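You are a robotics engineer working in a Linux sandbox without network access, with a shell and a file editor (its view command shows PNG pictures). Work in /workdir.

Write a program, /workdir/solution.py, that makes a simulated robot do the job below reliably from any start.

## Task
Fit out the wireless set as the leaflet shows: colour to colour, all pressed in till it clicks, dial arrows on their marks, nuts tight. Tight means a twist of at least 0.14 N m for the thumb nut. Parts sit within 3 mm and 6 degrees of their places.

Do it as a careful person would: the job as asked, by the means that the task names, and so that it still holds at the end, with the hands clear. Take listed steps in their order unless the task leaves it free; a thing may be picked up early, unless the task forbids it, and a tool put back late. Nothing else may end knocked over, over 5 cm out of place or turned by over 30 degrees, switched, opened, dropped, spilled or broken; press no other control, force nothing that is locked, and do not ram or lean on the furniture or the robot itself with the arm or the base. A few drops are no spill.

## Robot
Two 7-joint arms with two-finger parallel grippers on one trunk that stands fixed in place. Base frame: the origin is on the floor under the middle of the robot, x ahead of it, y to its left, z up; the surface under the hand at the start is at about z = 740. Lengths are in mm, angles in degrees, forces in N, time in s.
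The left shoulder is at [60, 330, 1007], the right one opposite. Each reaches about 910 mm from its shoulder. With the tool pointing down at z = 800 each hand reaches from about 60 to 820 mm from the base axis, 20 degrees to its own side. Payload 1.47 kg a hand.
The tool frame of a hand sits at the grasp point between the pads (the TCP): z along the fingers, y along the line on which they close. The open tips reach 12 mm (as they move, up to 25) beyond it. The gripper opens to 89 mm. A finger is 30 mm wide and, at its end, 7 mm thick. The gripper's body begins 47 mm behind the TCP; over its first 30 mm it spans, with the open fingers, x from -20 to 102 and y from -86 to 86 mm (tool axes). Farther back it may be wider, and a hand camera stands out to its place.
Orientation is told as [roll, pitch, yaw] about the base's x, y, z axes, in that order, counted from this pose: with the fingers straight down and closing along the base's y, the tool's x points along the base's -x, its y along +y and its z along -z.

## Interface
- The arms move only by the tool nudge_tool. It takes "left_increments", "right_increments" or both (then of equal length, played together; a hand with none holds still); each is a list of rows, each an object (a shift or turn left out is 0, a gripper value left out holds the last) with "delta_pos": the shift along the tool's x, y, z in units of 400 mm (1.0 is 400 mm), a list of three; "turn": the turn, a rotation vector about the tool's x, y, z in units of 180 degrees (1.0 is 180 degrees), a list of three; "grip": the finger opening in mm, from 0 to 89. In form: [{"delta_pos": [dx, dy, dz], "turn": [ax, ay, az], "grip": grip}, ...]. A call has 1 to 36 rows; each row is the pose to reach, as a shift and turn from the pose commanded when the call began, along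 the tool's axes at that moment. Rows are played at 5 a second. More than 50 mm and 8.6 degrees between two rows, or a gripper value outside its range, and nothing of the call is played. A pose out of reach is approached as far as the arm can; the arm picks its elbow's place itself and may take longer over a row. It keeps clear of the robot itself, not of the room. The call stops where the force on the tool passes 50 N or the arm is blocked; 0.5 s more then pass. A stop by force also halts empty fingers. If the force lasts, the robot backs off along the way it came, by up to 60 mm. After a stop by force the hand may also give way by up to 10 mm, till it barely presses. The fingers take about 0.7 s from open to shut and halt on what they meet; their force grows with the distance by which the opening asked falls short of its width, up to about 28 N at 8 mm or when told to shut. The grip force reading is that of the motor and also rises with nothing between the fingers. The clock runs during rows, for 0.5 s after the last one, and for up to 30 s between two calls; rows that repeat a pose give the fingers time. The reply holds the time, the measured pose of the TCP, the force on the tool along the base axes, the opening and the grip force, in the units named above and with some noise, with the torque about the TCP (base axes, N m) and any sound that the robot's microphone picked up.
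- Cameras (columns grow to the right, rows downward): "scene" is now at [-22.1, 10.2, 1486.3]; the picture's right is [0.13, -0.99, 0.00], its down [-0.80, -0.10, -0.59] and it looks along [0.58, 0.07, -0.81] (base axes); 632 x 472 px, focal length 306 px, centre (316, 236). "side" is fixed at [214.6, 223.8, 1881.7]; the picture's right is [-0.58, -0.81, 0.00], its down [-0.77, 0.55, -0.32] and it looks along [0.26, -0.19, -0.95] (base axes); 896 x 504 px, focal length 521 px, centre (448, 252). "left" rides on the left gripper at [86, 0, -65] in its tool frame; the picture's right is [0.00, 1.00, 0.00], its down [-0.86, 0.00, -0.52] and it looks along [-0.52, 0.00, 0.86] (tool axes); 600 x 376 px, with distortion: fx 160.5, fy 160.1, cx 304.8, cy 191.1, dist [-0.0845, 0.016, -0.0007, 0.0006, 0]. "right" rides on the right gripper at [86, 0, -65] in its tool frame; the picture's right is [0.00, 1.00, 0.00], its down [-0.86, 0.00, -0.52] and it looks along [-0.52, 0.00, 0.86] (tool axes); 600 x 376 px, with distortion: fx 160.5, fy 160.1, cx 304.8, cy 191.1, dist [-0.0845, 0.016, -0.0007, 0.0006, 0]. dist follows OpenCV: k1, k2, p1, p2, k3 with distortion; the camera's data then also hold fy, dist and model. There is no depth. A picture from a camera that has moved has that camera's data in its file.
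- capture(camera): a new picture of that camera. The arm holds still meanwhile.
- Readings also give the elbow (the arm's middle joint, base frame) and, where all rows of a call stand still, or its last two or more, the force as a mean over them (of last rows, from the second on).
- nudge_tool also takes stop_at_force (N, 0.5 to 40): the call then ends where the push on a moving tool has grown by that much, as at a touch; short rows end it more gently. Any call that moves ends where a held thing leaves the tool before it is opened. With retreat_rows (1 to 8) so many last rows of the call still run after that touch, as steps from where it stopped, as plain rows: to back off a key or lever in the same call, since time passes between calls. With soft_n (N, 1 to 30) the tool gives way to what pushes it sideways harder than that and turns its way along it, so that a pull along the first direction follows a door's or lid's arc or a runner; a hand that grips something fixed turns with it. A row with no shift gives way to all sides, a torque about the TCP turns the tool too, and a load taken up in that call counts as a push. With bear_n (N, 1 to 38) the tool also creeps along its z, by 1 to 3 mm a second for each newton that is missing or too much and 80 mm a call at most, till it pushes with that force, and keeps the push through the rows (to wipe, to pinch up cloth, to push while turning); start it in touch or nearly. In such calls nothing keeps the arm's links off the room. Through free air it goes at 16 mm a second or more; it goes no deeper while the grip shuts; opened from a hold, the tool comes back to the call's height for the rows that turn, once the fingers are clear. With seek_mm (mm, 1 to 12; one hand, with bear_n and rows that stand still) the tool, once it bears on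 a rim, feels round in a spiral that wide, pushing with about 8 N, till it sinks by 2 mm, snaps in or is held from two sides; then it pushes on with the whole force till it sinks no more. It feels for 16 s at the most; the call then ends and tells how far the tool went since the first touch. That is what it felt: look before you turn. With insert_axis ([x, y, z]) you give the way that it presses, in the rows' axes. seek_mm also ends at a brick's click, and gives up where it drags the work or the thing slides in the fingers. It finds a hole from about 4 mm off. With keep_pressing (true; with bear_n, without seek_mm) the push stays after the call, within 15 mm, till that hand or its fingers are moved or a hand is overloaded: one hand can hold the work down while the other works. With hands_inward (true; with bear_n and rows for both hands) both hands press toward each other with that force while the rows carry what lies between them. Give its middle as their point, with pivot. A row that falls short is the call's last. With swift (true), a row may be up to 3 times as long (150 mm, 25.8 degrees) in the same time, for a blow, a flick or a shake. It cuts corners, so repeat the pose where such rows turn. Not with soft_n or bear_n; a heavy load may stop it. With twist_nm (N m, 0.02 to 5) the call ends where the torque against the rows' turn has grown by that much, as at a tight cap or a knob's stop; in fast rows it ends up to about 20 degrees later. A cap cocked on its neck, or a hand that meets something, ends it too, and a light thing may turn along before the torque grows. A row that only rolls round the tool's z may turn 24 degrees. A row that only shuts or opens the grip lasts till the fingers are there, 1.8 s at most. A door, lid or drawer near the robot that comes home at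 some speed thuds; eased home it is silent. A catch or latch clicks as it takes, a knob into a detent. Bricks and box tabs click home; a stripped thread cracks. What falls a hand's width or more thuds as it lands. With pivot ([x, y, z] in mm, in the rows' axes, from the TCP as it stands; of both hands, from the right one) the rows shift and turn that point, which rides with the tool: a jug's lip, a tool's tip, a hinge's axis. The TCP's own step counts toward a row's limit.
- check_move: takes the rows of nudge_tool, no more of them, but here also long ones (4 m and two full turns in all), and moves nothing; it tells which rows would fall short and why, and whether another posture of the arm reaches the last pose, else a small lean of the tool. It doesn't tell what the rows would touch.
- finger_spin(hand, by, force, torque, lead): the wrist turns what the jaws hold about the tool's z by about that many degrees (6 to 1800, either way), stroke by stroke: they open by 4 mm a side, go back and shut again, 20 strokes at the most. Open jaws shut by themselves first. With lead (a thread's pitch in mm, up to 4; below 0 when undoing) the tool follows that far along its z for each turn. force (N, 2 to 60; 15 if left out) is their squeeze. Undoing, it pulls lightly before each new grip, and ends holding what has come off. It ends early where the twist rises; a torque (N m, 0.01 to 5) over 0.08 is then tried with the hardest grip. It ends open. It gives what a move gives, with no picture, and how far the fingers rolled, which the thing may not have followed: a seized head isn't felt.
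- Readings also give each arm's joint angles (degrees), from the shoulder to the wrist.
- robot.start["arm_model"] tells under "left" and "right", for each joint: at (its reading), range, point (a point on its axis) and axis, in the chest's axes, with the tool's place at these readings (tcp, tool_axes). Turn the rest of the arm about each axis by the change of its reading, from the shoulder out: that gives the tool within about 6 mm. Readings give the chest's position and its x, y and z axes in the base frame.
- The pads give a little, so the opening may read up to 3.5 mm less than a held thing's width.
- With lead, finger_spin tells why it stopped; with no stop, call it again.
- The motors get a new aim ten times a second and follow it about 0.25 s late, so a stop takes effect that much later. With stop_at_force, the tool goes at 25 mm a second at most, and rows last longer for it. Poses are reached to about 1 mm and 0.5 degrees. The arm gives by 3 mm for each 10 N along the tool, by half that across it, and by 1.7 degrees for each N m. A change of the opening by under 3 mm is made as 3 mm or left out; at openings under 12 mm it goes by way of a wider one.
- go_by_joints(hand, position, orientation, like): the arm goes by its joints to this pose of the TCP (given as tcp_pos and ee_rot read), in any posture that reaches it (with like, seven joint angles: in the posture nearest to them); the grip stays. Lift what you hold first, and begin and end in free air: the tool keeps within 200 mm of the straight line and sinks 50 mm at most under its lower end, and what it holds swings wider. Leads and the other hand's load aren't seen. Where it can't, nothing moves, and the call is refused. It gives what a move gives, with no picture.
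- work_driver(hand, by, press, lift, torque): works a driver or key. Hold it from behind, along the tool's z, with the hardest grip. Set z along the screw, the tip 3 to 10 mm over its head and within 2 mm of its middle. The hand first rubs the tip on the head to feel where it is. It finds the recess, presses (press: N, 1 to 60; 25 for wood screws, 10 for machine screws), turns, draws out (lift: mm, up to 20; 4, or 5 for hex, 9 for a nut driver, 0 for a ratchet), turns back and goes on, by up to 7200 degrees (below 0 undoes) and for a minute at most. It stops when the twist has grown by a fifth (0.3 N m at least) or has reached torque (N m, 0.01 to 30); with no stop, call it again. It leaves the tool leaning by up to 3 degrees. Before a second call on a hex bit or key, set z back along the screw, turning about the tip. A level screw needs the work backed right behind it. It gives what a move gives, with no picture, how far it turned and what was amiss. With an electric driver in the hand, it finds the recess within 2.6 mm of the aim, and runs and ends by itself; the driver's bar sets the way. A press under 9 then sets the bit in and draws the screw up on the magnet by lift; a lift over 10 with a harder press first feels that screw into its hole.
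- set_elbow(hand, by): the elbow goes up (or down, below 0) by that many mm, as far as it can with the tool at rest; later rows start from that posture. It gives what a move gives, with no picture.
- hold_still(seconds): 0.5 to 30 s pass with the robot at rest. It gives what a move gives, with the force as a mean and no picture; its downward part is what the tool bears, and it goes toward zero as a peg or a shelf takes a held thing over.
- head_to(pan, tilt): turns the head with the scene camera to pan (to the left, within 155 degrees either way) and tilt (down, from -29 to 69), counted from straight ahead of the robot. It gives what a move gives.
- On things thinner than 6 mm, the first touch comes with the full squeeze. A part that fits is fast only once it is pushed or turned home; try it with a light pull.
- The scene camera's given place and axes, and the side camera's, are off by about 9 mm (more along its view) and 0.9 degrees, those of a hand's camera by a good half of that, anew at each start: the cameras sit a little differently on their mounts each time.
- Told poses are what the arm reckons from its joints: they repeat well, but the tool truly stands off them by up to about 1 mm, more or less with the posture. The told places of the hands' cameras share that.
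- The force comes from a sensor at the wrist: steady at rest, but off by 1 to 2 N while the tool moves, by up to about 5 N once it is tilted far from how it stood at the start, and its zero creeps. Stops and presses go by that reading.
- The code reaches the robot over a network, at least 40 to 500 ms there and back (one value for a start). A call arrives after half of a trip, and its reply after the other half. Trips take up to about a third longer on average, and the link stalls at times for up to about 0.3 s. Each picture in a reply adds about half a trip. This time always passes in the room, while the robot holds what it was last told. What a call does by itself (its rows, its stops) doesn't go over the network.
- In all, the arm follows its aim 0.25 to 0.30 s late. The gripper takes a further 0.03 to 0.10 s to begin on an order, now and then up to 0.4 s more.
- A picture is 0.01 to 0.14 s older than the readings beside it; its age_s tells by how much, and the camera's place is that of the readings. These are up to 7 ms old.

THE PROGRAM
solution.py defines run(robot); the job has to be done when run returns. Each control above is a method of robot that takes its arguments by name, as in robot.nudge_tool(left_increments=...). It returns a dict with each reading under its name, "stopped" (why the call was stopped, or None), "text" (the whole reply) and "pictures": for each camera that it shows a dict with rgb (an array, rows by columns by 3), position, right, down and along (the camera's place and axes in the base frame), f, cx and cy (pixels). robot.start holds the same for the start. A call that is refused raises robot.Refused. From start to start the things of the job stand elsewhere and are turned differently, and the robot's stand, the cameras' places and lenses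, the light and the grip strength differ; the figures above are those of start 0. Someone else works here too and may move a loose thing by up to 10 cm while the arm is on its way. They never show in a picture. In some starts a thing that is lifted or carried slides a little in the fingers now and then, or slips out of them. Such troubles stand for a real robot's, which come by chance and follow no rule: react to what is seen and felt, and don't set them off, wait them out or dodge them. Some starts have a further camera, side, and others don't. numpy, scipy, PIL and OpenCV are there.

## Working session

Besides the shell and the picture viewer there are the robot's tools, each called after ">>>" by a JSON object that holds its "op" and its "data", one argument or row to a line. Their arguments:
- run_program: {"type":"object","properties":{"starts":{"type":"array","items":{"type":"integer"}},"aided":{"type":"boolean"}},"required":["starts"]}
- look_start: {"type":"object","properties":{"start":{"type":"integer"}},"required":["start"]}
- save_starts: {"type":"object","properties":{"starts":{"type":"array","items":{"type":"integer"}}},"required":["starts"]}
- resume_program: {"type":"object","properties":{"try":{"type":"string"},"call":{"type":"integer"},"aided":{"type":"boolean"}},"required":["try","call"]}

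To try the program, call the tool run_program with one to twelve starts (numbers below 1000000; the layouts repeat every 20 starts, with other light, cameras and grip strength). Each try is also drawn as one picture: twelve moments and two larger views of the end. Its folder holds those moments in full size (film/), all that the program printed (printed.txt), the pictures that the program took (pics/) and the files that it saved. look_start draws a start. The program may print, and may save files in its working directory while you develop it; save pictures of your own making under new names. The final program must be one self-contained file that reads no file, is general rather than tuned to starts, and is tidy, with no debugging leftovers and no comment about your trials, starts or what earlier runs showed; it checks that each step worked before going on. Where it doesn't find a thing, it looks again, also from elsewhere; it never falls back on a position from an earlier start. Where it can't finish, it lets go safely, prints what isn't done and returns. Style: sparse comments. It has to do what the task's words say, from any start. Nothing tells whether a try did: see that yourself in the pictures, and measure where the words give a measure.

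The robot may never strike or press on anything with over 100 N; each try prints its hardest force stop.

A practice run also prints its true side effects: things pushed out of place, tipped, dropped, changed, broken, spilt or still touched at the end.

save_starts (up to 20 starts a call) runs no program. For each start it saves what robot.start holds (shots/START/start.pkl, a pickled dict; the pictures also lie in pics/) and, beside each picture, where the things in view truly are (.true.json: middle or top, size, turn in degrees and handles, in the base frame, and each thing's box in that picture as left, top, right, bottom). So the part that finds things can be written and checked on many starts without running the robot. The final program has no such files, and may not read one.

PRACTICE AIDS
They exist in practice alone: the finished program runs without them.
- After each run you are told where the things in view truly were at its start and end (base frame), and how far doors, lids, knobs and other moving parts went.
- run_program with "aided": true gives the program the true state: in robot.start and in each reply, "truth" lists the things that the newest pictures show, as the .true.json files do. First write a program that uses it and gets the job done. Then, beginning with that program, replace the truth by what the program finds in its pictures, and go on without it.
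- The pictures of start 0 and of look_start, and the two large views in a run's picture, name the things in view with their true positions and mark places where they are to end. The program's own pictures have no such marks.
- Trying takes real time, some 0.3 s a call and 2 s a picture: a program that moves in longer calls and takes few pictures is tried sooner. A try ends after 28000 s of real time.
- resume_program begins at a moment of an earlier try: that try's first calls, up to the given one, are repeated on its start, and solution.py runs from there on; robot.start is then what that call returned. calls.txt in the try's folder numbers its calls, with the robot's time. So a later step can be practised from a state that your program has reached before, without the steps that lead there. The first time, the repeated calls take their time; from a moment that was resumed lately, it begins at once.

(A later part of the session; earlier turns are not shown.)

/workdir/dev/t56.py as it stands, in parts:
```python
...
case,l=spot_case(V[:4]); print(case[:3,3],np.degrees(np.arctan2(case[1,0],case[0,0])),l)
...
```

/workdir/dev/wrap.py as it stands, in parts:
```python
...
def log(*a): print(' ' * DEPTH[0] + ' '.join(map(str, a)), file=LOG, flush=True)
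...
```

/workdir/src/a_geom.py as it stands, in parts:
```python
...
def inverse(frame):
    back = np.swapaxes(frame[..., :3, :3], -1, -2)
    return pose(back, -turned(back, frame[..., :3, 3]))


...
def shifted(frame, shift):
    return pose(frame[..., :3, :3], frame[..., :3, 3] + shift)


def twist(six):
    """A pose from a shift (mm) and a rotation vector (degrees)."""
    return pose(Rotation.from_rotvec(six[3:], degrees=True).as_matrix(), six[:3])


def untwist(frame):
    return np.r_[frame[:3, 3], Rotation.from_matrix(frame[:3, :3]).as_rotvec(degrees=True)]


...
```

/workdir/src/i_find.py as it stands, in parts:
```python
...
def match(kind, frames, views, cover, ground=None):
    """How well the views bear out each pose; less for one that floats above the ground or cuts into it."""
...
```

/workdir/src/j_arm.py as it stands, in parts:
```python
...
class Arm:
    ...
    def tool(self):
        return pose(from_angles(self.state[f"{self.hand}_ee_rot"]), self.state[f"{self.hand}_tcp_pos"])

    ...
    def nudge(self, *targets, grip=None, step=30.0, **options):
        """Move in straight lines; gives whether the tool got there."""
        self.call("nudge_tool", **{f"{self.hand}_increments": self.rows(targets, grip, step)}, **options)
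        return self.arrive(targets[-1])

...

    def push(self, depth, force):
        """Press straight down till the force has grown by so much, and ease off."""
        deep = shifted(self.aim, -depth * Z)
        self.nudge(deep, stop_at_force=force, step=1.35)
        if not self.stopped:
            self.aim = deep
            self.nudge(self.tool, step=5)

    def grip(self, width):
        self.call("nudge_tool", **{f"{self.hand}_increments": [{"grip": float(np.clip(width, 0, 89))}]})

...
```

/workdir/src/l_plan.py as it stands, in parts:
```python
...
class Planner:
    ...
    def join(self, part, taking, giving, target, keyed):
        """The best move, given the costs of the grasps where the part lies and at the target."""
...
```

```bash
cd /workdir && cat lg.sh lm.sh mk.sh; echo ----; cat dev/wrap.py; echo ----; cat dev/trace.py; ls runs | tail -15
```

```text
# lg.sh RUN from to [m] : decisions only (with m: moves too)
f=$(ls -d /workdir/runs/*$1 | tail -1)/log.txt
c() { sed -E "s/stopped in row [0-9]+ \((left|right) hand\): //; s/it sank and bears again, or is held from two sides; the com[a-z]*/SANK/; s/the (left|right) tool went since the first touch://; s/the force on the tool changed by as much as was/FORCE/; s/\[ +/[/g; s/([0-9.]) +/\1 /g; s/stop_at_force/saf/; s/'//g; s/ cpu [0-9.]+//; s/ [0-9]+s$//; s/,? ?stops so far: [0-9]+, the hardest at [0-9]+ N//; s/ \[\] ?$//; s/\. / /g; s/\.\]/]/g; s/F \[-?0(\.[0-9])? -?0(\.[0-9])? -?0(\.[0-9])?\] //"; }
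if [ "$4" = m ]; then grep -n "" $f | sed -n "${2},${3}p" | c | cut -c1-${W:-200}; else grep -n "" $f | sed -n "${2},${3}p" | grep -vE "^[0-9]+: *#[0-9]+ (go_by|nudge).*[0-9]   +[0-9]+s$" | grep -vE "> (size_up|follow_case|best_spin|let_go|study_hold|route|find|sweep|close_on|insert|height_in|press_home|recover|survey|fit_hold|inspect|in_the_way|put_aside|review|lay_down|tighten|seek_near)|< (let_go|advance|sweep|inspect|recover|survey|find |fit_hold|study_hold|review)|STRAYED|REFUSED" | c | cut -c1-${W:-200}; fi
W=230 bash /workdir/lg.sh $1 $2 $3 m | grep -v "go_by\|STRAYED\|REFUSED\|> \(size_up\|fit_hold\|best_spin\|route\|let_go\|study\|find\|sweep\|review\|close_on\|inspect\|recover\|height_in\|press_home\|in_the_way\|put_aside\)\|< \(let_go\|study_hold\|find\|sweep\|recover\|review\|close_on\)" | sed "${4:-s/| T-off[^>]*>/>/g}; s/stopped in row [0-9]* ([a-z]* hand)://; s/row [0-9]* ([a-z]*)://; s/it sank and bears again, or is held from two sides/SANK/; s/\[stops so far[^]]*\]//; s/nudge //" | cut -c1-${C:-175}
# mk.sh [SUBSETS expr | clean]
cd /workdir; rm -f /tmp/claim_*
cat src/*.py > solution.py
if [ "$1" != clean ]; then (cat dev/trace.py; echo "SUBSETS = ${1:-None}"; cat dev/wrap.py) >> solution.py; fi
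python -c "import ast;ast.parse(open('solution.py').read())"; wc -l solution.py
----


# ================================================================ DEV WRAPPER
import os, pickle, time, traceback, functools
np.set_printoptions(precision=1, suppress=True, linewidth=200)
LOG = open('log.txt', 'w'); EVENTS = []; DEPTH = [0]; STATE = {'n': 0, 't': 0, 'truth': [], 'job': None}
def log(*a): print(' ' * DEPTH[0] + ' '.join(map(str, a)), file=LOG, flush=True)
def claim(n=40):
    for k in range(n):
        try: os.close(os.open(f'/tmp/claim_{k}', os.O_CREAT | os.O_EXCL)); return k
        except FileExistsError: pass
    return 0
class Proxy:
    def __init__(s, r): s.r = r; s.start = r.start; s.Refused = r.Refused
    def __getattr__(s, name):
        def f(**kw):
            t = time.time(); STATE['n'] += 1
            if STATE['t'] > 4000: raise RuntimeError('too long')
            try: r = getattr(s.r, name)(**kw)
            except s.r.Refused as e:
                log('REFUSED', name, str(e)[:90], *([np.round(kw['like']), 'from', np.round(STATE['q' + kw['hand']])] if 'like' in kw else [])); raise
            if r.get('truth'): STATE['truth'] = r['truth']
            if name == 'capture': return r
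            STATE['t'] = r['time']; STATE.update({'q' + h: r[h + '_joint angles'] for h in HANDS})
            if 'like' in kw and np.abs(np.subtract(kw['like'], STATE['q' + kw['hand']])).max() > 8: log('STRAYED', np.round(kw['like']), np.round(STATE['q' + kw['hand']]))
            h = kw.get('hand') or ('left' if 'left_increments' in kw else 'right')
            extra = [l[:110] for l in r['text'].split('\n') if l and not l.startswith(('left_', 'right_', 'time', 'chest', 'head pan', 'stopped', 'truth')) and 'joints allow' not in l and 'camera moved' not in l]
            opts = {k: v for k, v in kw.items() if k in ('stop_at_force', 'bear_n', 'seek_mm', 'twist_nm', 'by')}
            log(f"#{STATE['n']} {name[:5]} {h[0]} t={r['time']:.0f}", np.array(r[h + '_tcp_pos']), np.round(r[h + '_ee_rot']), 'F', np.array(r[h + '_contact_force']), 'g', r[h + '_grip_width'],
                opts or '', (r['stopped'] or '').replace('stopped in row','row').replace('; the commanded pose is now the measured one','').replace(' hand)',')')[:70], extra or '', '%.0fs' % (time.time() - t))
            return r
        return f
def fr(f):
    if f is None: return 'None'
    return f"{f[:3, 3]} z{(f[:3, 2] * 100).round().astype(int)} x{np.degrees(np.arctan2(f[1, 0], f[0, 0])):.0f}"
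def truth_of(part):
    if part.frame is None: return ''
    c = [t for t in STATE['truth'] if 'centre' in t and part.kind.name in t['name']]
    if not c: return ''
    t = min(c, key=lambda t: np.linalg.norm(t['centre'] - part.frame[:3, 3]))
    return f"| T-off {np.array(t['centre']) - part.frame[:3, 3]} " + ' '.join(f'{k}={t[k]}' for k in t if k in ('turn', 'tilt', 'turn_deg', 'tilt_deg', 'yaw'))
def brief(x):
    if isinstance(x, Part): return f'<{x.kind.name} {fr(x.frame)} s={x.score:.2f} {truth_of(x)}>'
    if isinstance(x, Arm): return x.hand + (' ' + brief(x.load) if x.load else '')
    if isinstance(x, Seat): return f'seat {x.kind.name}'
    if isinstance(x, Grip): return f'grip {x.arm.hand} w{x.width:.0f} {fr(x.frame)}'
    if isinstance(x, Move): return f'move {x.cost:.1f} {[brief(g) for g in x.grips]} -> {fr(x.target)} {"SEAT" if x.seat else "REST"}'
    if isinstance(x, View): return f'v{x.n}'
    if isinstance(x, Kind): return x.name
    if isinstance(x, np.ndarray): return fr(x) if x.shape == (4, 4) else str(x) if x.size < 5 else f'arr{x.shape}'
    if isinstance(x, (list, tuple)): return '[' + ' '.join(map(brief, x[:5])) + ']'
    if isinstance(x, float): return f'{x:.2f}'
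    if isinstance(x, Solids): return ''
    return str(x)[:60]
def plain(x):
    if isinstance(x, Part): return ('part', x.kind.name, x.frame, x.score, x.seat is not None)
    if isinstance(x, Arm): return ('arm', x.hand, x.tool, x.width, x.hold, plain(x.load), x.q)
    if isinstance(x, View): return ('view', x.n)
    if isinstance(x, Seat): return ('seat', x.kind.name, x.frame)
    if isinstance(x, Kind): return ('kind', x.name)
    if isinstance(x, Grip): return ('grip', x.arm.hand, x.frame, x.width)
    if isinstance(x, Move): return ('move', x.cost, plain(x.grips), x.target, x.seat is not None)
    if isinstance(x, (list, tuple)): return [plain(y) for y in x]
    if isinstance(x, Solids): return None
    return x
def dump():
    j = STATE['job']
    if j and j.room:
        r = j.room; sol = lambda s: (s.frames, s.halves, s.rounded)
        pickle.dump(dict(events=EVENTS, views=VIEWS, cams={a.hand: (a.camera.mount, a.camera.steel) for a in j.arms},
                         room=dict(holders=sol(r.holders), case=r.case, trays=r.trays, extras=sol(r.extras), back=sol(r.back), near=r.near, far=r.far, left=r.left, right=r.right),
                         start={k: v for k, v in j.arms[0].robot.start.items() if k != 'pictures'}), open('events.pkl', 'wb'))
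def traced(owner, name, after=True):
    f = getattr(owner, name) if owner else globals()[name]
    @functools.wraps(f)
    def g(*a, **k):
        args = a[1:] if owner else a
        if owner in (Fitter, Lookout, Handler): STATE['job'] = a[0]
        before = [brief(x) for x in args]; log('>', name, *before); DEPTH[0] += 1; c = time.process_time()
        ev = dict(name=name, n0=STATE['n'], args=plain(args), parts=plain(STATE['job'].parts) if STATE['job'] else None); EVENTS.append(ev)
        try:
            r = f(*a, **k)
        except Trouble as e:
            DEPTH[0] -= 1; log('!', name, 'TROUBLE', e); ev.update(n1=STATE['n'], trouble=str(e)); dump(); raise
        DEPTH[0] -= 1; ev.update(n1=STATE['n'], after=plain(args), result=plain(r), truth=STATE['truth'])
        if after: log('<', name, '' if r is None else brief(r), *[brief(x) for x, b in zip(args, before) if brief(x) != b], 'cpu %.1f' % (time.process_time() - c))
        if name in ('advance', 'survey'): dump()
        return r
    setattr(owner, name, g) if owner else globals().__setitem__(name, g)
VIEWS = {}
_capture = Arm.capture
def capture(self):
    v = _capture(self); v.n = STATE['n']; VIEWS[v.n] = (self.hand, v.tool, self.width)
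    off = np.linalg.norm(v.told[:3, 3] - (v.tool @ CAMERA)[:3, 3])
    return v
Arm.capture = capture
_init = Trouble.__init__
def _trouble(self, *a): _init(self, *a); log('~', str(a[0])[:100]) if 'refused' not in a[0] else None
Trouble.__init__ = _trouble
for _n in TRACE_LOOK.split(): traced(Lookout, _n)
for _n in TRACE_FIT.split(): traced(Fitter, _n)
for _n in TRACE_HAND.split(): traced(Handler, _n)
traced(None, 'fit_hold')
for _n in ('route', 'put_aside', 'in_the_way', 'snatch'): traced(Planner, _n)
traced(None, 'best_spin')
_leaflet, _run = leaflet, run
def run(robot):
    k = claim(); log('BEGIN', k, time.strftime('%X'), os.getcwd())
    try:
        if SUBSETS:
            seats = leaflet(); seats = [seats[i] for i in SUBSETS[k % len(SUBSETS)]]
            Fitter(Proxy(robot)).fit_out(seats)
            print([(s.kind.name, s.done) for s in seats])
        else: _run(Proxy(robot))
    except Exception:
        log(traceback.format_exc()); print(traceback.format_exc()[-500:])
    dump()
    import resource
    log('END', time.strftime('%X'), 'cpu %.0f' % time.process_time(), 'rss', resource.getrusage(resource.RUSAGE_SELF).ru_maxrss // 1024, 't', STATE['t'])
----


TRACE_LOOK = 'survey sweep find inspect size_up seek_near find_key review'
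TRACE_HAND = 'close_on study_hold let_go hand_over lay_down recover'
TRACE_FIT = 'advance insert press_home tighten height_in set_arrow'
010_start316
010_start317
010_start318
012_start400
012_start402
012_start405
012_start406
012_start407
012_start409
012_start410
012_start411
012_start412
012_start414
012_start415
012_start419
```

```bash
cd /workdir && cat src/i_find.py
```

```text
# ---------------------------------------------------------------- finding the parts

@dataclass(eq=False)
class Patch:
    """How a part shows from above: a spot or ring of one paint, its heights, its places on the part, and the part's likely turns."""
    paint: str
    radius: float
    heights: tuple
    anchors: list
    turns: np.ndarray
    hole: float = 0.0


@dataclass(eq=False)
class Kind:
    """A kind of part: its patches, the tilts at which it rests, a match that leaves no doubt, and how high a holder may carry it."""
    name: str
    patches: list
    rests: tuple
    sure: float
    raised: float = 0.0
    round: bool = True

    @property
    def shape(self):
        return SHAPES[self.name]

    @property
    def sort(self):
        return self.name.split()[-1]

    @property
    def keyed(self):
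        return self.sort in ("dial", "valve")

    @property
    def size(self):
        return np.linalg.norm(self.shape.hull, axis=1).max()

    @cached_property
    def grasps(self):
        return Grasps(self)


def spun(turns, step):
    return (turns[:, None] @ spin(Z, np.arange(0, 360, step))).reshape(-1, 3, 3)


def coil_patches(paint, radius):
    return [Patch(paint, radius, (16, 32), [0 * Z], spun(resting_turns((0, 25, 55), 24), 30) @ spin(Y, 90), 14),
            Patch(paint, 15, (56,), [(radius - 8) * Z], spin(Z, np.arange(0, 180, 12)))]


REVERSE = pose(spin(Y, 180))
ANY_TURN = resting_turns((0, 22, 45, 68, 90, 112, 135, 158, 180), 22)
DIAL_TURNS = np.r_[spun(resting_turns((0, 22), 25), 24), resting_turns((70, 130, 180), 30)]
KINDS = {kind.name: kind for kind in [
    *[Kind(f"{paint} coil", coil_patches(paint, radius), (90, -90, 0), 0.45, round=False) for paint, radius in COIL_RADII.items()],
    *[Kind(f"{name} valve", [Patch(paint, 19, (32, 56), np.outer((4, 18), Z), ANY_TURN)], (0, 82.5), 0.42)
      for name, paint in (("blue", "blue"), ("orange", "orange"), ("silver", "mirror"))],
    Kind("link", [Patch("copper", 8, (8,), np.outer((-32, -16, 0, 16, 32), X), spin(Z, np.arange(0, 180, 10)))], (0,), 0.55, 8, False),
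    Kind("dial", [Patch("silver", 31, (8, 16), [-4 * Z], DIAL_TURNS)], (0, 180), 0.45),
    *[Kind(f"{paint} plug", [Patch(paint, 8, (8,), np.outer((0, 5, 10), Z), ANY_TURN)], (89, 180), 0.55) for paint, _, _ in PLUG_SOCKETS],
    Kind("nut", [Patch("brass", 10, (8,), [3 * Z], resting_turns((0, 45, 90, 135, 180), 45))], (0, 46, 90, 180), 0.55),
    Kind("knob", [Patch("cream", 12, (16,), [0 * Z], resting_turns((0, 45, 90, 135, 180), 30))], (0, 90, 180), 0.58),
    Kind("cartridge", [Patch("cream", 7, (8,), np.outer((-14, -7, 0, 7, 14), Z), resting_turns((90,), 12))], (90,), 0.5, 4)]}

HOLDERS = {"link": union(box((15 * side, 21 * side), (-15, 15), (-10, -2.4)) for side in (-1, 1)),
           "cartridge": union(box((-3, 10), (-10, 10), (17 * side, 29 * side)) for side in (-1, 1))}


@dataclass(eq=False)
class Part:
    kind: Kind
    frame: np.ndarray = None
    score: float = 0.0
    seat: "Seat" = None
    troubles: int = 0
    fell_at: np.ndarray = None
    missed: list = field(default_factory=list)

    @property
    def solids(self):
        return Solids() if self.frame is None else self.kind.shape.solids.moved(self.frame)

    def fall(self):
        self.frame, self.fell_at = None, self.frame[:3, 3]


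def levelled(kind, frames):
    """Round parts spun about their axis till their y lies level."""
    return frames @ pose(spin(Z, np.degrees(np.arctan2(-frames[..., 2, 1], -frames[..., 2, 0])) * kind.round))


def gaps(kind, frames, ground):
    return ground.distance(carry(frames, kind.shape.hull)).min(axis=-1)


def settled(kind, frames, ground):
    """The nearest poses in which the part rests squarely."""
    ups = spin(Y, np.array(kind.rests))[:, 2] @ levelled(kind, frames)[:, :3, :3].swapaxes(1, 2)
    frames = pose(align(ups[np.arange(len(ups)), ups[..., 2].argmax(axis=1)], Z) @ frames[:, :3, :3], frames[:, :3, 3])
    gap = gaps(kind, frames, ground)
    return shifted(frames, np.outer(np.where(np.abs(gap - kind.raised) < np.abs(gap), kind.raised, 0) - gap, Z))


def match(kind, frames, views, cover, ground=None):
    """How well the views bear out each pose; less for one that floats above the ground or cuts into it."""
    score = np.sqrt(edge_score(kind.shape, frames, views, cover, 0.3) * skin_score(kind.shape, frames, views, cover))
    if ground is None:
        return score
    gap = gaps(kind, frames, ground)
    return score / np.sqrt(1 + (np.minimum(gap + 0.7, 0) / 4) ** 2 + (np.maximum(gap - kind.raised - 1, 0) / 12) ** 2)


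def best_views(views, place, cover, count):
    seeing = [view for view in views if view.shows(place[None] + 6 * Z, cover)[0]]
    return sorted(seeing, key=lambda view: np.linalg.norm(view.eye - place))[:count]


def hole_depth(frame, views, cover):
    """Above zero if the middle of a knob's underside looks darker than the ring about it, below zero if it looks plain."""
    middles, ring = carry(frame, np.r_[circle(6) * 1.2, [0 * Z]] - 11.3 * Z), carry(frame, circle(12) * 6.5 - 11.3 * Z)
    total = 0.0
    for view in views:
        facing = dot(unit(middles[-1] - view.eye), frame[:3, 2])
        if facing > 0.4 and view.shows(middles - frame[:3, 2], cover).all():
            dark = np.percentile(view.tones(view.project(ring))[0], 30) - view.tones(view.project(middles))[0].min()
            total += np.clip(dark - 0.2, -0.2, 0.4) * (facing * 150 / np.linalg.norm(middles[-1] - view.eye)) ** 2
    return total


def polish(kind, frames, views, cover, ground):
    """The best pose near these or their reverses, free or resting squarely, and its match."""
    free = refine(kind.shape, np.r_[frames, frames @ REVERSE], views, (4, 3, 2, 1.5), cover)
    square = refine(kind.shape, settled(kind, free, ground), views, (3, 2, 1.5), cover, LEVEL)
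    frames, props = np.r_[free, square], np.sum(ground.distances(carry(free, kind.shape.hull)).min(axis=1) < 2.5, axis=1)
    scores = match(kind, frames, views, cover, ground)
    pick = np.argmax(scores * np.r_[np.where(props > 1, 0.95, 0.8), np.ones(len(square))])
    best = frames[pick]
    if kind.name == "knob" and hole_depth(best @ REVERSE, views, cover) > hole_depth(best, views, cover):
        best = best @ REVERSE
    return best, scores[pick]


def fit_at(kind, patch, place, views, cover, ground):
    """The best pose of a kind of part whose patch is near this place, and its match."""
    cover, ground = cover.near(place, 130), ground.near(place, 80)
    views = best_views(views, place, cover, 6)
    if len(views) < 2:
        return pose(pos=place), 0.0
    frames = np.concatenate([pose(patch.turns, place - patch.turns @ anchor) for anchor in patch.anchors])
    frames = shifted(frames, np.outer(np.clip(-gaps(kind, frames, ground), -10, 10), Z))
    rough = skin_score(kind.shape, frames, views[:3], cover) + edge_score(kind.shape, frames, views[:3], cover, slack=2.5)
    rough /= 1 + (np.minimum(gaps(kind, frames, ground), 0) / 12) ** 2
    frames = refine(kind.shape, frames[np.argsort(-rough)[:12]], views, (patch.radius / 4 + 4, 5, 4), cover)
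    return polish(kind, frames[np.argsort(-match(kind, frames, views, cover, ground))[:3]], views, cover, ground)


def stands_out(layer, patch, step):
    """How much more of the paint lies within the patch's outline than about it and in its hole."""
    size = round(1.5 * patch.radius / step) + 1
    radii = np.hypot(*np.mgrid[-size:size + 1, -size:size + 1]) * step
    inner = ramp(patch.radius - radii, step) * ramp(radii - patch.hole, step) if patch.hole else ramp(patch.radius - radii, step)
    outer = ramp(radii - patch.radius - step, step) * (radii <= size * step) + 4 * (radii < patch.hole - step)
    return cv2.filter2D(layer, -1, inner / inner.sum() - outer / outer.sum())


def leads(kinds, views, room, low, high, step=4):
    """For each kind, the patches that stand out between the bounds, with their places, best first."""
    def on_wood(eye, points):
        behind = eye + (points - eye) * ((eye[2] - TABLE) / (eye[2] - points[:, 2:]))
        return (room.inside(behind) & (CASE.moved(room.case).distance(behind + 20 * Z) > 0)) | (points[:, 2] > PANEL)

    grid = level_grid(pose(pos=[*(low + high)[:2] / 2, 0]), *(high - low)[:2] / 2, 0, step)
    grid[..., 2] = room.level(grid)
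    likely = (grid[..., 2] <= high[2]) * np.where(room.back.distance(grid + Z) > 0, 1, 0.3)
    wanted, layers = {(height, patch.paint) for kind in kinds for patch in kind.patches for height in patch.heights}, {}
    for height, group in itertools.groupby(sorted(wanted), key=lambda item: item[0]):
        paints = [paint for _, paint in group]
        volume, weight = blend(views, grid + height * Z, painted(*paints), room.blocks().grown(-1), 340, on_wood)
        layers.update({(paint, height): volume[..., k] * (weight > 0.3) for k, paint in enumerate(paints)})
    found = {kind: [] for kind in kinds}
    for kind in kinds:
        for patch in kind.patches:
            score = np.array([stands_out(layers[patch.paint, height], patch, step) * likely for height in patch.heights])
            span = round(2 * patch.radius / step) + 1
            peaks = (score == ndimage.maximum_filter(score, (3, span, span))) & (score > 0.1)
            places = (grid + np.array(patch.heights)[:, None, None, None] * Z)[peaks]
            found[kind] += [(value, patch, place) for value, place in zip(score[peaks], places)]
    return {kind: [item[1:] for item in sorted(items, key=lambda item: -item[0])] for kind, items in found.items()}


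def find_parts(parts, others, views, room, low, high):
    """Give each of the parts the pose between the bounds that matches best: the sure ones first, then the doubtful."""
    kinds, missing = [kind for kind in KINDS.values() if any(part.kind is kind for part in parts)], list(parts)
    waiting, fits = leads(kinds, views, room, low, high), []
    taken, ground = union(part.solids for part in others), room.ground()

    def accept(kind, frame, score):
        nonlocal taken
        part = next((part for part in missing if part.kind is kind), None)
        if part and room.inside(frame[:3, 3], 4) and gaps(kind, frame, taken) > -4 and taken.distance(frame[:3, 3]) > 0:
            part.frame, part.score = frame, score
            taken += part.solids
            missing.remove(part)

    for tries in (2, 3, 5):
        for kind in kinds:
            for _ in range(tries):
                waiting[kind] = [(patch, place) for patch, place in waiting[kind] if taken.distance(place) > 2]
                if waiting[kind] and any(part.kind is kind for part in missing):
                    frame, score = fit_at(kind, *waiting[kind].pop(0), views, ground.grown(-1) + taken, ground + taken)
                    fits.append((kind, frame, score * (1 if room.back.distance(frame[:3, 3]) > 0 else 0.8)))
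                    if fits[-1][2] > kind.sure:
                        accept(*fits.pop())
    for kind, frame, score in sorted(fits, key=lambda fit: -fit[2] / fit[0].sure):
        if score > 0.65 * kind.sure:
            accept(kind, frame, score)
```

```bash
cd /workdir && f=runs/012_start409/log.txt; n=$(grep -n "^ *#48[89] " $f | head -1 | cut -d: -f1); W=220 bash lg.sh 409 $n $((n+45)) m
```

```text
635:   #488 go_by l t=1186 [480.3 683.3 935.4] [38 -32 2] g 88.8
636:   #489 go_by l t=1189 [329.9 440.2 1130.3] [0 -0 60] g 88.8
637:   > fit_hold right <red plug [474.6 38.6 956.2] z[0 0 100] x61 s=0.73 | T-off [0.4 0.4 -2.2] yaw=-110.0 tilt=1> [v479 v482 v486]
638:   < fit_hold [[473.4 39.7 954.7] z[3 -1 100] x61 0.55 0.45]
639:  < study_hold [579.6 36.1 0 ] z[0 0 100] x-91 right <red plug [473.4 39.7 954.7] z[3 -1 100] x61 s=0.73 | T-off [1.6 -0.7 -0.7] yaw=-110.0 tilt=1>
640:  #490 go_by r t=1191 [511.8 204.7 913.1] [-0 17 -166] g 13.7
641:  #491 nudge r t=1192 [511.6 204.3 898.2] [-0 17 -166] g 13.7
642:  #492 nudge r t=1194 [513.5 203.3 889.6] [-0 17 -166] g 13.7
643:  #493 nudge r t=1199 [512.2 202.7 877.3] [-0 16 -166] g 13.7 {bear_n: 12, seek_mm: 3} row 3 (right): it sank and bears again, or is held from two sides [ [-1.5, -1.5, -6.5]]
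644:  #494 nudge r t=1204 [515.9 205 872.9] [-1 17 -166] F [-3.4 -7 27.4] g 13.7 {saf: 35}  
645:  #495 nudge r t=1206 [515.9 204.8 872.8] [-1 17 -166] g 13.7
646: < insert False right <red plug [511.4 204 836.8] z[-1 -1 100] x106 s=0.73 | T-off [-1.4 -1 6.2] yaw=-64.0 tilt=8>
647: > let_go right <red plug [511.4 204 836.8] z[-1 -1 100] x106 s=0.73 | T-off [-1.4 -1 6.2] yaw=-64.0 tilt=8>
648:  #496 nudge r t=1207 [515.9 204.8 872.7] [-1 17 -166] g 28.3
649:  #497 nudge r t=1209 [513.3 204.4 882.9] [-1 17 -166] g 28.3
650:  #498 nudge r t=1210 [501.4 200.9 919.4] [-1 17 -166] g 28.3
651: < let_go  right
652: > height_in <red plug [511.4 204 836.8] z[-1 -1 100] x106 s=0.73 | T-off [-3.4 -1 6.2] yaw=-64.0 tilt=4> seat red plug
653:  #499 nudge r t=1212 [501.3 200.8 920.7] [-1 17 -166] g 88.8
654:  #500 go_by r t=1214 [506.5 218.6 877.1] [0 -24 90] g 88.8
655:  #502 go_by r t=1217 [482.6 7.6 1033 ] [-0 -14 120] g 88.8
656:  #503 go_by r t=1220 [513.3 214.1 876.1] [0 8 -120] g 88.8
657: < height_in 4.15 <red plug [507.5 203.1 843.4] z[2 0 100] x106 s=0.72 | T-off [0.5 -0.1 -0.4] yaw=-64.0 tilt=4>
658: > press_home <red plug [507.5 203.1 843.4] z[2 0 100] x106 s=0.72 | T-off [0.5 -0.1 -0.4] yaw=-64.0 tilt=4>
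659:  #505 go_by r t=1222 [574 -201.4 1073.4] [-2 4 166] g 88.8
660:  #506 go_by r t=1224 [330.1 -440.5 1130.6] [-0 -0 90] g 88.8
661:  STRAYED [58 1 -42 121 1 58 -90] [49 1 -33 121 1 58 -90]
662:  #507 go_by l t=1226 [507.9 203.8 936.1] [0 -0 75] g 88.8
663:  #508 nudge l t=1229 [507.5 203.7 916.5] [-0 0 75] g 0.0
664:  #509 nudge l t=1230 [507.7 203.7 893.9] [-0 0 75] g 0.0
665:  #510 nudge l t=1236 [512 202.3 886.5] [-1 0 75] F [0.5 0 1.2] g 0.0 {saf: 40} row 23 (left): FORCE asked;  
666:  #511 nudge l t=1238 [506.6 203.6 925.3] [-0 0 75] F [0.6 0.4 0 ] g 0.0
667: < press_home False <red plug [507.5 203.1 843.4] z[2 0 100] x106 s=0.72 | T-off [0.5 -0.1 -0.4] yaw=-64.0 tilt=3>
668: > height_in <red plug [507.5 203.1 843.4] z[2 0 100] x106 s=0.72 | T-off [0.5 -0.1 -0.4] yaw=-64.0 tilt=3> seat red plug
669:  #512 nudge l t=1240 [506.7 203.5 925.5] [-0 0 75] g 88.8
670:  #513 go_by l t=1241 [506.9 219.2 877.5] [0 -24 90] g 88.8
671:  #515 go_by l t=1244 [430.1 179.9 1080.2] [-0 0 135] g 88.8
672:  #516 go_by l t=1246 [494.6 196.1 876.9] [0 -24 -150] g 88.8
673: < height_in 3.61 <red plug [507.5 202.8 842.8] z[1 -1 100] x106 s=0.70 | T-off [0.5 0.2 0.2] yaw=-64.0 tilt=3>
674: > press_home <red plug [507.5 202.8 842.8] z[1 -1 100] x106 s=0.70 | T-off [0.5 0.2 0.2] yaw=-64.0 tilt=3>
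675:  #518 go_by l t=1248 [507.6 203 936.2] [0 0 -165] g 88.8
676:  #519 nudge l t=1251 [507.4 203.4 915.6] [0 0 -165] g 0.0
677:  #520 nudge l t=1252 [507.6 203.4 894 ] [0 0 -165] F [0.6 0 0 ] g 0.0
678:  #521 nudge l t=1258 [512 202.7 886.6] [0 1 -165] F [-0.8 0.9 3.8] g 0.0 {saf: 40} row 23 (left): FORCE asked;  
679:  #522 nudge l t=1259 [507.4 202.5 924.6] [0 0 -165] g 0.0
680: < press_home False <red plug [507.5 202.8 842.8] z[1 -1 100] x106 s=0.70 | T-off [1.5 0.2 0.2] yaw=-65.0 tilt=4>
```

```bash
cd /workdir && python dev/vins.py 012 | cut -c1-170 | head -50; cat runs/012_start409/calls.txt | sed -n '490,498p' | cut -c1-200
```

```text
400@2591 sil t0: 4.1S6/1 3.7S6/1 4.7n5/5 13.1n0/6 X
402@1272 sil t0: 3.3S7/0 3.2S6/1 2.5n8/2 5.6S8/1 X
402@1446 sil t0: 4.1S6/0 P-8* True
402@1569 blu t15: 4.2S6/0 P-1* True
402@1841 ora t1: X
402@2163 ora t0: 8.8S8/1 6.8n2/3 6.1n1/6 4.2S8/1 X
405@1861 sil t0: 3.3S7/1 P-2* True
405@2204 blu t15: 3.5S7/1 P-2* True
405@2330 sil t15: 3.5S6/1 P-1* True
405@2443 ora t15: 2.9S14/6 3.5S13/5 7.3S9/5 6.8S9/5 X
406@991 sil t0: 3.4S7/1 P-1* True
406@1192 blu t15: 3.2S6/1 P-7* True
406@1521 sil t15: 3.4S7/1 3.3S7/1 3.3S7/3 2.9S7/1 X
406@1787 sil t0: 3.3S7/0 4.0S5/1 2.8S7/2 P-3* True
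406@1982 ora t0: 16.2n0/3 15.4n1/1 15.1n0/6 14.2n1/6 X
406@2246 ora t0: 16.6n0/3 15.6n1/0 15.1n0/7 14.4n1/6 X
406@2367 ora t0: 16.3n1/3 -1.7S18/7 -2.7S18/6 -3.5S18/9 X
406@2660 ora t0: -2.3S6/1 P-9* True
407@1983 sil t0: 3.5S8/1 3.8S7/1 3.0S7/3 P-2* True
407@2247 blu t0: 9.4S7/8 13.7n2/6 15.3n-0/6 13.6n1/6 X
407@2368 blu t0: 6.3n4/1 6.1n3/1 5.1n3/2 5.5S7/10 X
407@2554 blu t0: 3.4S6/0 P-2* True
407@2674 sil t15: 3.7S7/0 6.6S9/1 6.0n4/3 2.8S6/0 X
409@1338 sil t15: 3.3S7/1 3.1S7/1 3.9S6/0 6.0n4/2 X
409@1455 sil t0: 3.7S7/1 P-3* True
409@1570 blu t15: 6.7n3/2 5.7n4/3 2.6n6/6 13.1n0/9 X
409@1762 blu t15: 3.7S6/1 P1 False
409@1875 sil t15: 0.6S7/1 P-2 False
409@1983 sil t15: -1.5S6/1 P-4 False
409@2125 sil t15: -1.7S7/1 P-3 False
409@2220 sil t15: -3.0S6/1 P-8 False
409@2314 sil t15: -1.7S6/1 -2.5n7/7 10.0n1/6 9.8n0/6 X
410@1274 sil t0: 2.7S7/2 P-2* True
410@1457 blu t15: 3.7S6/2 P-1* True
410@1524 sil t15: 3.6S7/1 P1 False
410@1620 sil t15: -1.6S13/4 P-2 False
410@1897 sil t15: 11.5n0/1 9.2n3/6 8.5n3/5 9.6n0/5 X
410@2142 sil t15: -1.4S7/1 -1.3S7/0 -0.1n5/7 -2.4S13/4 P-4 False
410@2266 sil t15: -1.7S6/1 P-5 False
410@2358 sil t15: 0.5S4/5 0.5S9/2 -1.0S11/6 8.7n1/10 X
411@1861 sil t15: -0.7S7/1 P-5 False
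411@2059 sil t15: 13.5n0/4 11.6n1/1 8.9n3/11 9.7n0/8 X
411@2198 sil t0: 3.8S10/1 3.6S6/1 4.2S6/2 3.6n6/6 X
411@2542 sil t15: 7.1n3/1 3.1S7/1 6.3n4/1 3.1S12/1 X
412@1633 sil t15: 7.1n3/1 3.2S6/1 -0.2n7/2 P-15* True
412@1785 blu t15: 3.4S7/1 3.4S7/1 P-1* True
412@2104 ora t0: 3.3S7/1 P-3* True
414@1846 sil t15: 3.8S7/1 4.7S6/2 5.0n6/5 4.1S12/4 P1 False
414@1981 sil t15: 0.7S10/6 8.0n3/5 6.8n3/14 -36.2S45/7 X
414@2176 sil t15: 5.1S9/5 5.2S8/6 1.0S11/6 4.3S8/6 X
490 1192.5 s nudge_tool
491 1193.9 s nudge_tool
492 1198.6 s nudge_tool
493 1204.1 s nudge_tool
494 1206.1 s nudge_tool
495 1207.4 s nudge_tool
496 1208.9 s nudge_tool
497 1210.5 s nudge_tool
498 1212.0 s nudge_tool
```

```bash
cd /workdir && cp -r src dev/src_bak3 && cat dev/ed.py && python - <<'EOF'
exec(open('/workdir/dev/ed.py').read())
s=open('src/j_arm.py').read()
a=s.index("    def push(self, depth, force):"); b=s.index("    def grip(self, width):")
s=s[:a]+'''    def touch(self, depth, force=4):
        """Go down slowly, by so much at most, till something is felt."""
        self.nudge(shifted(self.aim, -depth * Z), stop_at_force=force, step=1.3)

    def push(self, force, depth=12.0):
        """Press down in steps till it clicks, steering against the arm's sideways give; then ease off."""
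        start, zero, clicks = self.tool, self.force, self.clicks
        target = shifted(self.aim, -5 * Z)
        for _ in range(14):
            self.nudge(target, target, step=2.5)
            self.aim = self.tool if self.stopped else target
            load, sunk = self.force - zero, start[2, 3] - self.tool[2, 3]
            here = shifted(start, -sunk * Z)
            if self.stopped or self.clicks > clicks or load[2] > force - 1.5 or sunk > depth:
                break
            lead = untwist(inverse(self.tool) @ shifted(target, 0.3 * load * (1, 1, 0)))
            target = here @ twist(lead * min(load[2] + 8, force) / load[2]) if load[2] > 4 else shifted(target, -4 * Z)
        stopped = self.stopped
        self.nudge(here, step=5)
        self.stopped = self.stopped or stopped

'''+s[b:]
s=s.replace('''    @property
    def clicks(self):''','''    @property
    def force(self):
        return np.array(self.state[f"{self.hand}_contact_force"])

    @property
    def clicks(self):''')
open('src/j_arm.py','w').write(s)
EOF
cat src/a_geom.py | sed -n 1,105p | grep -n "^def \|^class \|^[A-Z]" ; cat > dev/ex_push.py <<'EOF'

def run(robot):
    import pickle
    np.set_printoptions(precision=1, suppress=True, linewidth=200)
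    st = pickle.load(open('/workdir/runs/012_start409/events.pkl','rb'))['start']
    class R:
        start = st; Refused = robot.Refused
        def __getattr__(s, name):
            def f(**kw):
                r = getattr(robot, name)(**kw)
                print(name[:5], 't=%.1f' % r['time'], np.array(r[H + '_tcp_pos']), np.array(r[H + '_ee_rot']), 'F', np.array(r[H + '_contact_force']), r[H + '_wrist_torque'], r['stopped'], [l for l in r['text'].split('\n') if l.startswith('heard')])
                return r
            return f
    H = 'right'
    state = dict(st); state.update(robot.start); state['clicks'] = 0
    arm = Arm(R(), H, state)
    print('start', arm.tool[:3, 3], arm.force)
    arm.push(42)
    print(arm.clicks)
EOF
cat src/*.py dev/ex_push.py > solution.py
```

```text
def sub(f,a,b):
    f='/workdir/'+(f if '/' in f else __import__('glob').glob(f'/workdir/src/{f}_*.py')[0][9:])
    s=open(f).read(); assert s.count(a)==1,(f,a,s.count(a)); open(f,'w').write(s.replace(a,b))
def cut(f,a,b,new):
    f='/workdir/'+(f if '/' in f else __import__('glob').glob(f'/workdir/src/{f}_*.py')[0][9:])
    s=open(f).read(); assert s.count(a)==1,(f,a,s.count(a)); i=s.index(a); j=s.index(b,i+1) if b else len(s); open(f,'w').write(s[:i]+new+s[j:])
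15:X, Y, Z = np.eye(3)
16:HANDS = ("left", "right")
17:TOOL_DOWN = np.diag([-1.0, 1.0, -1.0])
20:class Trouble(Exception):
26:def unit(v):
31:def dot(a, b):
35:def wrap(degrees, period=360.0):
39:def spin(axis, degrees):
46:def turned(rot, v):
50:def angle_about(axis, a, b):
54:def angle_between(a, b):
58:def align(a, b):
63:def pose(rot=None, pos=(0, 0, 0)):
70:def inverse(frame):
75:def carry(frame, points):
79:def shifted(frame, shift):
83:def twist(six):
88:def untwist(frame):
92:def between(a, b, share):
96:def from_angles(angles):
100:def to_angles(rot):
```

>>> {"op": "resume_program", "data": {
  "try": "012_start409",
  "call": 492,
  "aided": true
}}

```text
start 409: the program ran to its end; ended at 1206 s after 5 calls; force stops 0; side effects: wireless plug red is still touched; picture: runs/013_start409/film.png
truly, at the start (base frame, mm): wireless case middle [578.0, 36.0, 792.0], turned -92.0 degrees; copper link middle [438.0, -295.0, 766.0], turned -91.0 degrees; thumb nut middle [424.0, 277.0, 763.0], turned 37.0 degrees; thumb nut middle [367.0, 372.0, 747.0], turned -120.0 degrees; resistor cartridge middle [501.0, -351.0, 766.0], turned -91.0 degrees; small knob middle [388.0, -212.0, 751.0], turned 12.0 degrees; small knob middle [379.0, -19.0, 751.0], turned -123.0 degrees; tuning dial middle [563.0, -235.0, 767.0], turned -90.0 degrees; tuning dial middle [684.0, -222.0, 767.0], turned 135.0 degrees; red plug middle [363.0, 286.0, 747.0], turned -134.0 degrees; yellow plug middle [579.0, 510.0, 747.0], turned 48.0 degrees; blue plug middle [520.0, 524.0, 747.0], turned -72.0 degrees; green coil middle [678.0, -298.0, 792.0], turned -91.0 degrees; red coil middle [678.0, -360.0, 788.0], turned -91.0 degrees; cream coil middle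 [694.0, -421.0, 749.0], turned -16.0 degrees; silver valve middle [486.0, 420.0, 775.0], turned -111.0 degrees
truly, at the end (base frame, mm): wireless case middle [578.0, 36.0, 792.0], turned -92.0 degrees; copper link middle [579.0, -90.0, 829.0], turned -91.0 degrees; thumb nut middle [581.0, -54.0, 839.0], turned 41.0 degrees; thumb nut middle [579.0, -124.0, 839.0], turned 9.0 degrees; resistor cartridge middle [582.0, 13.0, 828.0], turned -92.0 degrees; small knob middle [504.0, 83.0, 832.0], turned 74.0 degrees; small knob middle [499.0, -125.0, 832.0], turned -128.0 degrees; tuning dial middle [502.0, 13.0, 832.0], turned -91.0 degrees; tuning dial middle [500.0, -62.0, 832.0], turned -93.0 degrees; red plug middle [507.0, 202.0, 838.0], turned -65.0 degrees; yellow plug middle [579.0, 510.0, 747.0], turned 48.0 degrees; blue plug middle [520.0, 524.0, 747.0], turned -72.0 degrees; green coil middle [679.0, -298.0, 792.0], turned -91.0 degrees; red coil middle [678.0, -360.0, 788.0], turned -91.0 degrees; cream coil middle [694.0, -421.0, 749.0], turned -16.0 degrees; silver valve middle [486.0, 420.0, 775.0], turned -111.0 degrees
start [512.  202.6 877.1] [ 0.2  0.5 -0.1]
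nudge t=1198.9 [512.1 202.8 877. ] [  -0.4   16.8 -166.4] F [-1.9 -2.   6. ] [-0.14, 0.08, -0.01] None []
nudge t=1200.5 [511.9 202.6 876.8] [  -0.8   17.4 -166.5] F [-0.3 -0.8 10.9] [-0.06, 0.04, 0.0] None []
nudge t=1202.4 [511.8 202.5 875.8] [  -0.8   17.6 -166.3] F [ 0.7  1.7 16.7] [0.04, 0.01, -0.02] None []
nudge t=1204.3 [511.1 202.8 869.8] [  -0.1   16.5 -166.3] F [ 1.5  3.8 20. ] [0.06, 0.04, -0.03] None ['heard: snap']
nudge t=1206.1 [511.1 202.9 869.7] [  -0.2   16.6 -166.3] F [-2.2 -0.6  1.1] [-0.09, 0.11, -0.02] None []
1
```

```bash
cd /workdir; cat dev/vins.py; python - <<'EOF'
import re,glob,collections
out=collections.defaultdict(list)
for d in sorted(glob.glob('/workdir/runs/012_*')):
    cur=None
    for l in open(d+'/log.txt'):
        m=re.match(r' *> insert \w+ <([a-z ]+) \[',l)
        if m: cur=[m.group(1).strip(),d[-3:]+':']; continue
        if cur is None: continue
        if 'bear_n' in l:
            v=re.search(r'touch: ?\[(.*?)\]',l); v=[float(x) for x in v.group(1).split(',')] if v else [0,0,0]
            cur[1]+=('S' if 'sank' in l else 'n')+'%d'%round((v[0]**2+v[1]**2)**.5)+('*' if 'heard' in l else '')
        elif "'stop_at_force': 35" in l: cur[1]+='P'+('*' if 'heard' in l else '')
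        elif re.match(r' *[<!] insert',l):
            cur[1]+='' if 'True' in l else '-F' if 'False' in l else '-X'
            out[cur[0].split()[-1]].append(cur[1]); cur=None
for k,v in out.items():
    if k!='valve': print(k,' '.join(x[1:] for x in v))
EOF
```

```text
# valve insertions: python dev/vins.py 012
import sys,glob,re
num=r'[-\d.]+'
def vec(s): return [float(x) for x in re.findall(r'-?\d+\.?\d*',s)]
for d in sorted(glob.glob(f'/workdir/runs/{sys.argv[1]}_*')):
    L=open(d+'/log.txt').read().split('\n'); out=None; offs=None
    for i,l in enumerate(L):
        s=l.strip()
        if s.startswith('> close_on') and 'valve' in s: pz=vec(s.split('[')[1])[2]; up=vec(s.split('z[')[1].split(']')[0])[2]
        if s.startswith('< close_on'):
            try: t=L[i-1].split('['); offs=vec(t[1])[2]-pz; tilt=vec(t[2])[:2]
            except Exception: pass
        if s.startswith('> insert') and 'valve' in s: out=f"{d[-3:]}@{i+1} {s.split('<')[1][:3]} t{max(map(abs,tilt)):.0f}:"
        if out and s.startswith('#') and ('bear_n' in s or "force': 35" in s):
            z=vec(s.split('[')[1])[2]-offs-867; c='*' if 'snap' in s else ''
            if 'bear_n' in s:
                m=re.search(r'touch: \[([^\]]*)\]',s); v=vec(m.group(1)) if m else [0,0,0]
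                out+=f" {z:.1f}{'S' if 'sank' in s else 'n'}{-v[2]:.0f}/{(v[0]**2+v[1]**2)**.5:.0f}{c}"
            else: out+=f" P{z:.0f}{c}"
        if out and s.startswith(('< insert','! insert')): print(out, s.split()[2] if s[0]=='<' else 'X'); out=None
link 00:S1-F 00:n0-F 00:n1-F 02:S1-F 02:S2-F 05:S1-F 05:n1-F 06:n1-F 07:S1-F 09:S2-F 09:n2-F 10:S1-F 11:S1-F 12:n2-F 14:S1-F 14:S1-F 15:S2-F 19:n1-F
nut 00:S0-F 00:S1-F 02:S1-F 02:S0-F 05:S0-F 05:S1-F 06:S0-F 06:n0-F 07:S1-F 07:S0-F 09:S0-F 09:S1-F 10:-X 10:S0-F 10:S0-F 11:n1-F 11:S1-F 12:S1-F 12:S1-F 14:S2-F 14:S0-F 15:S0-F 15:S0-F 19:S0-F 19:S0-F
cartridge 00:S2* 02:S1* 05:S1P* 06:S1P* 07:S0PS2PS1PS3PS0P-F 09:S3P* 10:S2P* 11:S1PS1PS1PS1P-X 11:n3P-X 11:S3Pn3Pn4Pn2Pn10-X 11:S1* 12:S1PS1P* 14:S1-X 14:S2P-X 14:S2Pn3n3n2P-X 14:S1* 15:S0PS2Pn0PS0P-X 15:S0P-X 15:n3Pn3S1n1-X 15:S2P* 19:S2PS2PS1PS0PS1P-F
knob 00:S1P* 00:S0P* 02:S0P* 02:S1P* 05:S1P* 05:S1P* 06:S1* 06:S1* 07:S1P* 07:S1P-F 09:S1P* 09:S1P-F 10:S1P* 10:S1P* 11:S1P* 11:S1P* 12:S1P* 12:S0* 14:S1P* 14:S1P* 15:S1P* 15:S1P-F 19:S1* 19:S1P*
dial 00:S0* 00:S0P-F 02:S0P* 02:S1P-F 05:n1P* 05:S1P-F 06:n1P* 06:n0P* 07:S1P* 07:S2P-F 09:S1P* 09:S1* 10:S0P* 10:S1P-F 11:S1* 11:S1P* 12:S1* 12:S1P* 14:S1P* 14:n1P* 15:S1* 15:S5-X 15:n3n0n5-X 15:n2n1n6-X 15:S1P* 19:S1P-F 19:S1*
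plug 00:n0P-F 00:S1P-F 00:S3P-F 00:n10n11-X 00:S2P* 00:n1P* 02:n0P* 02:n1P* 02:S2* 05:S0* 05:S0* 05:n1P* 06:S2P* 06:S2* 06:n1P* 07:S2P-F 07:S1P* 07:S3P-F 07:S1P* 09:S2P-F 09:S1P* 09:n1P-F 09:S2P-F 09:S1P* 09:S2P* 10:S1P* 10:S3P-F 10:n0P* 10:n3P-F 10:n1P* 11:S1P-X 11:S2P* 11:n1P* 11:S1* 12:n1P* 12:S0* 12:S0P-F 12:S1P* 14:n1P* 14:n0P-F 14:S2P* 14:n0P* 15:n1P* 15:S1* 15:S2* 19:S2P-F 19:S1* 19:S1* 19:n1P*
coil 00:n2P* 00:-X 00:n1P* 00:n1P* 02:n1P* 02:-X 02:S3P* 02:n2P* 05:S5P-F 05:S1P* 05:n1P* 05:S5P-F 05:S8S11S10-X 05:n1P* 06:n2P* 06:n1P* 06:n1P* 07:n2P* 07:n2P* 07:n1P* 09:n1P* 09:n2P* 09:S1* 10:n2P* 10:n1P* 10:S3P* 11:n2P* 11:-X 11:n2P* 11:n1P* 12:n2P* 12:n2P* 12:S1P* 14:n1n0P* 14:n4P* 14:n1P* 15:n1P* 15:n2P* 15:n1P* 19:n2P* 19:n2P* 19:n5P-F
```

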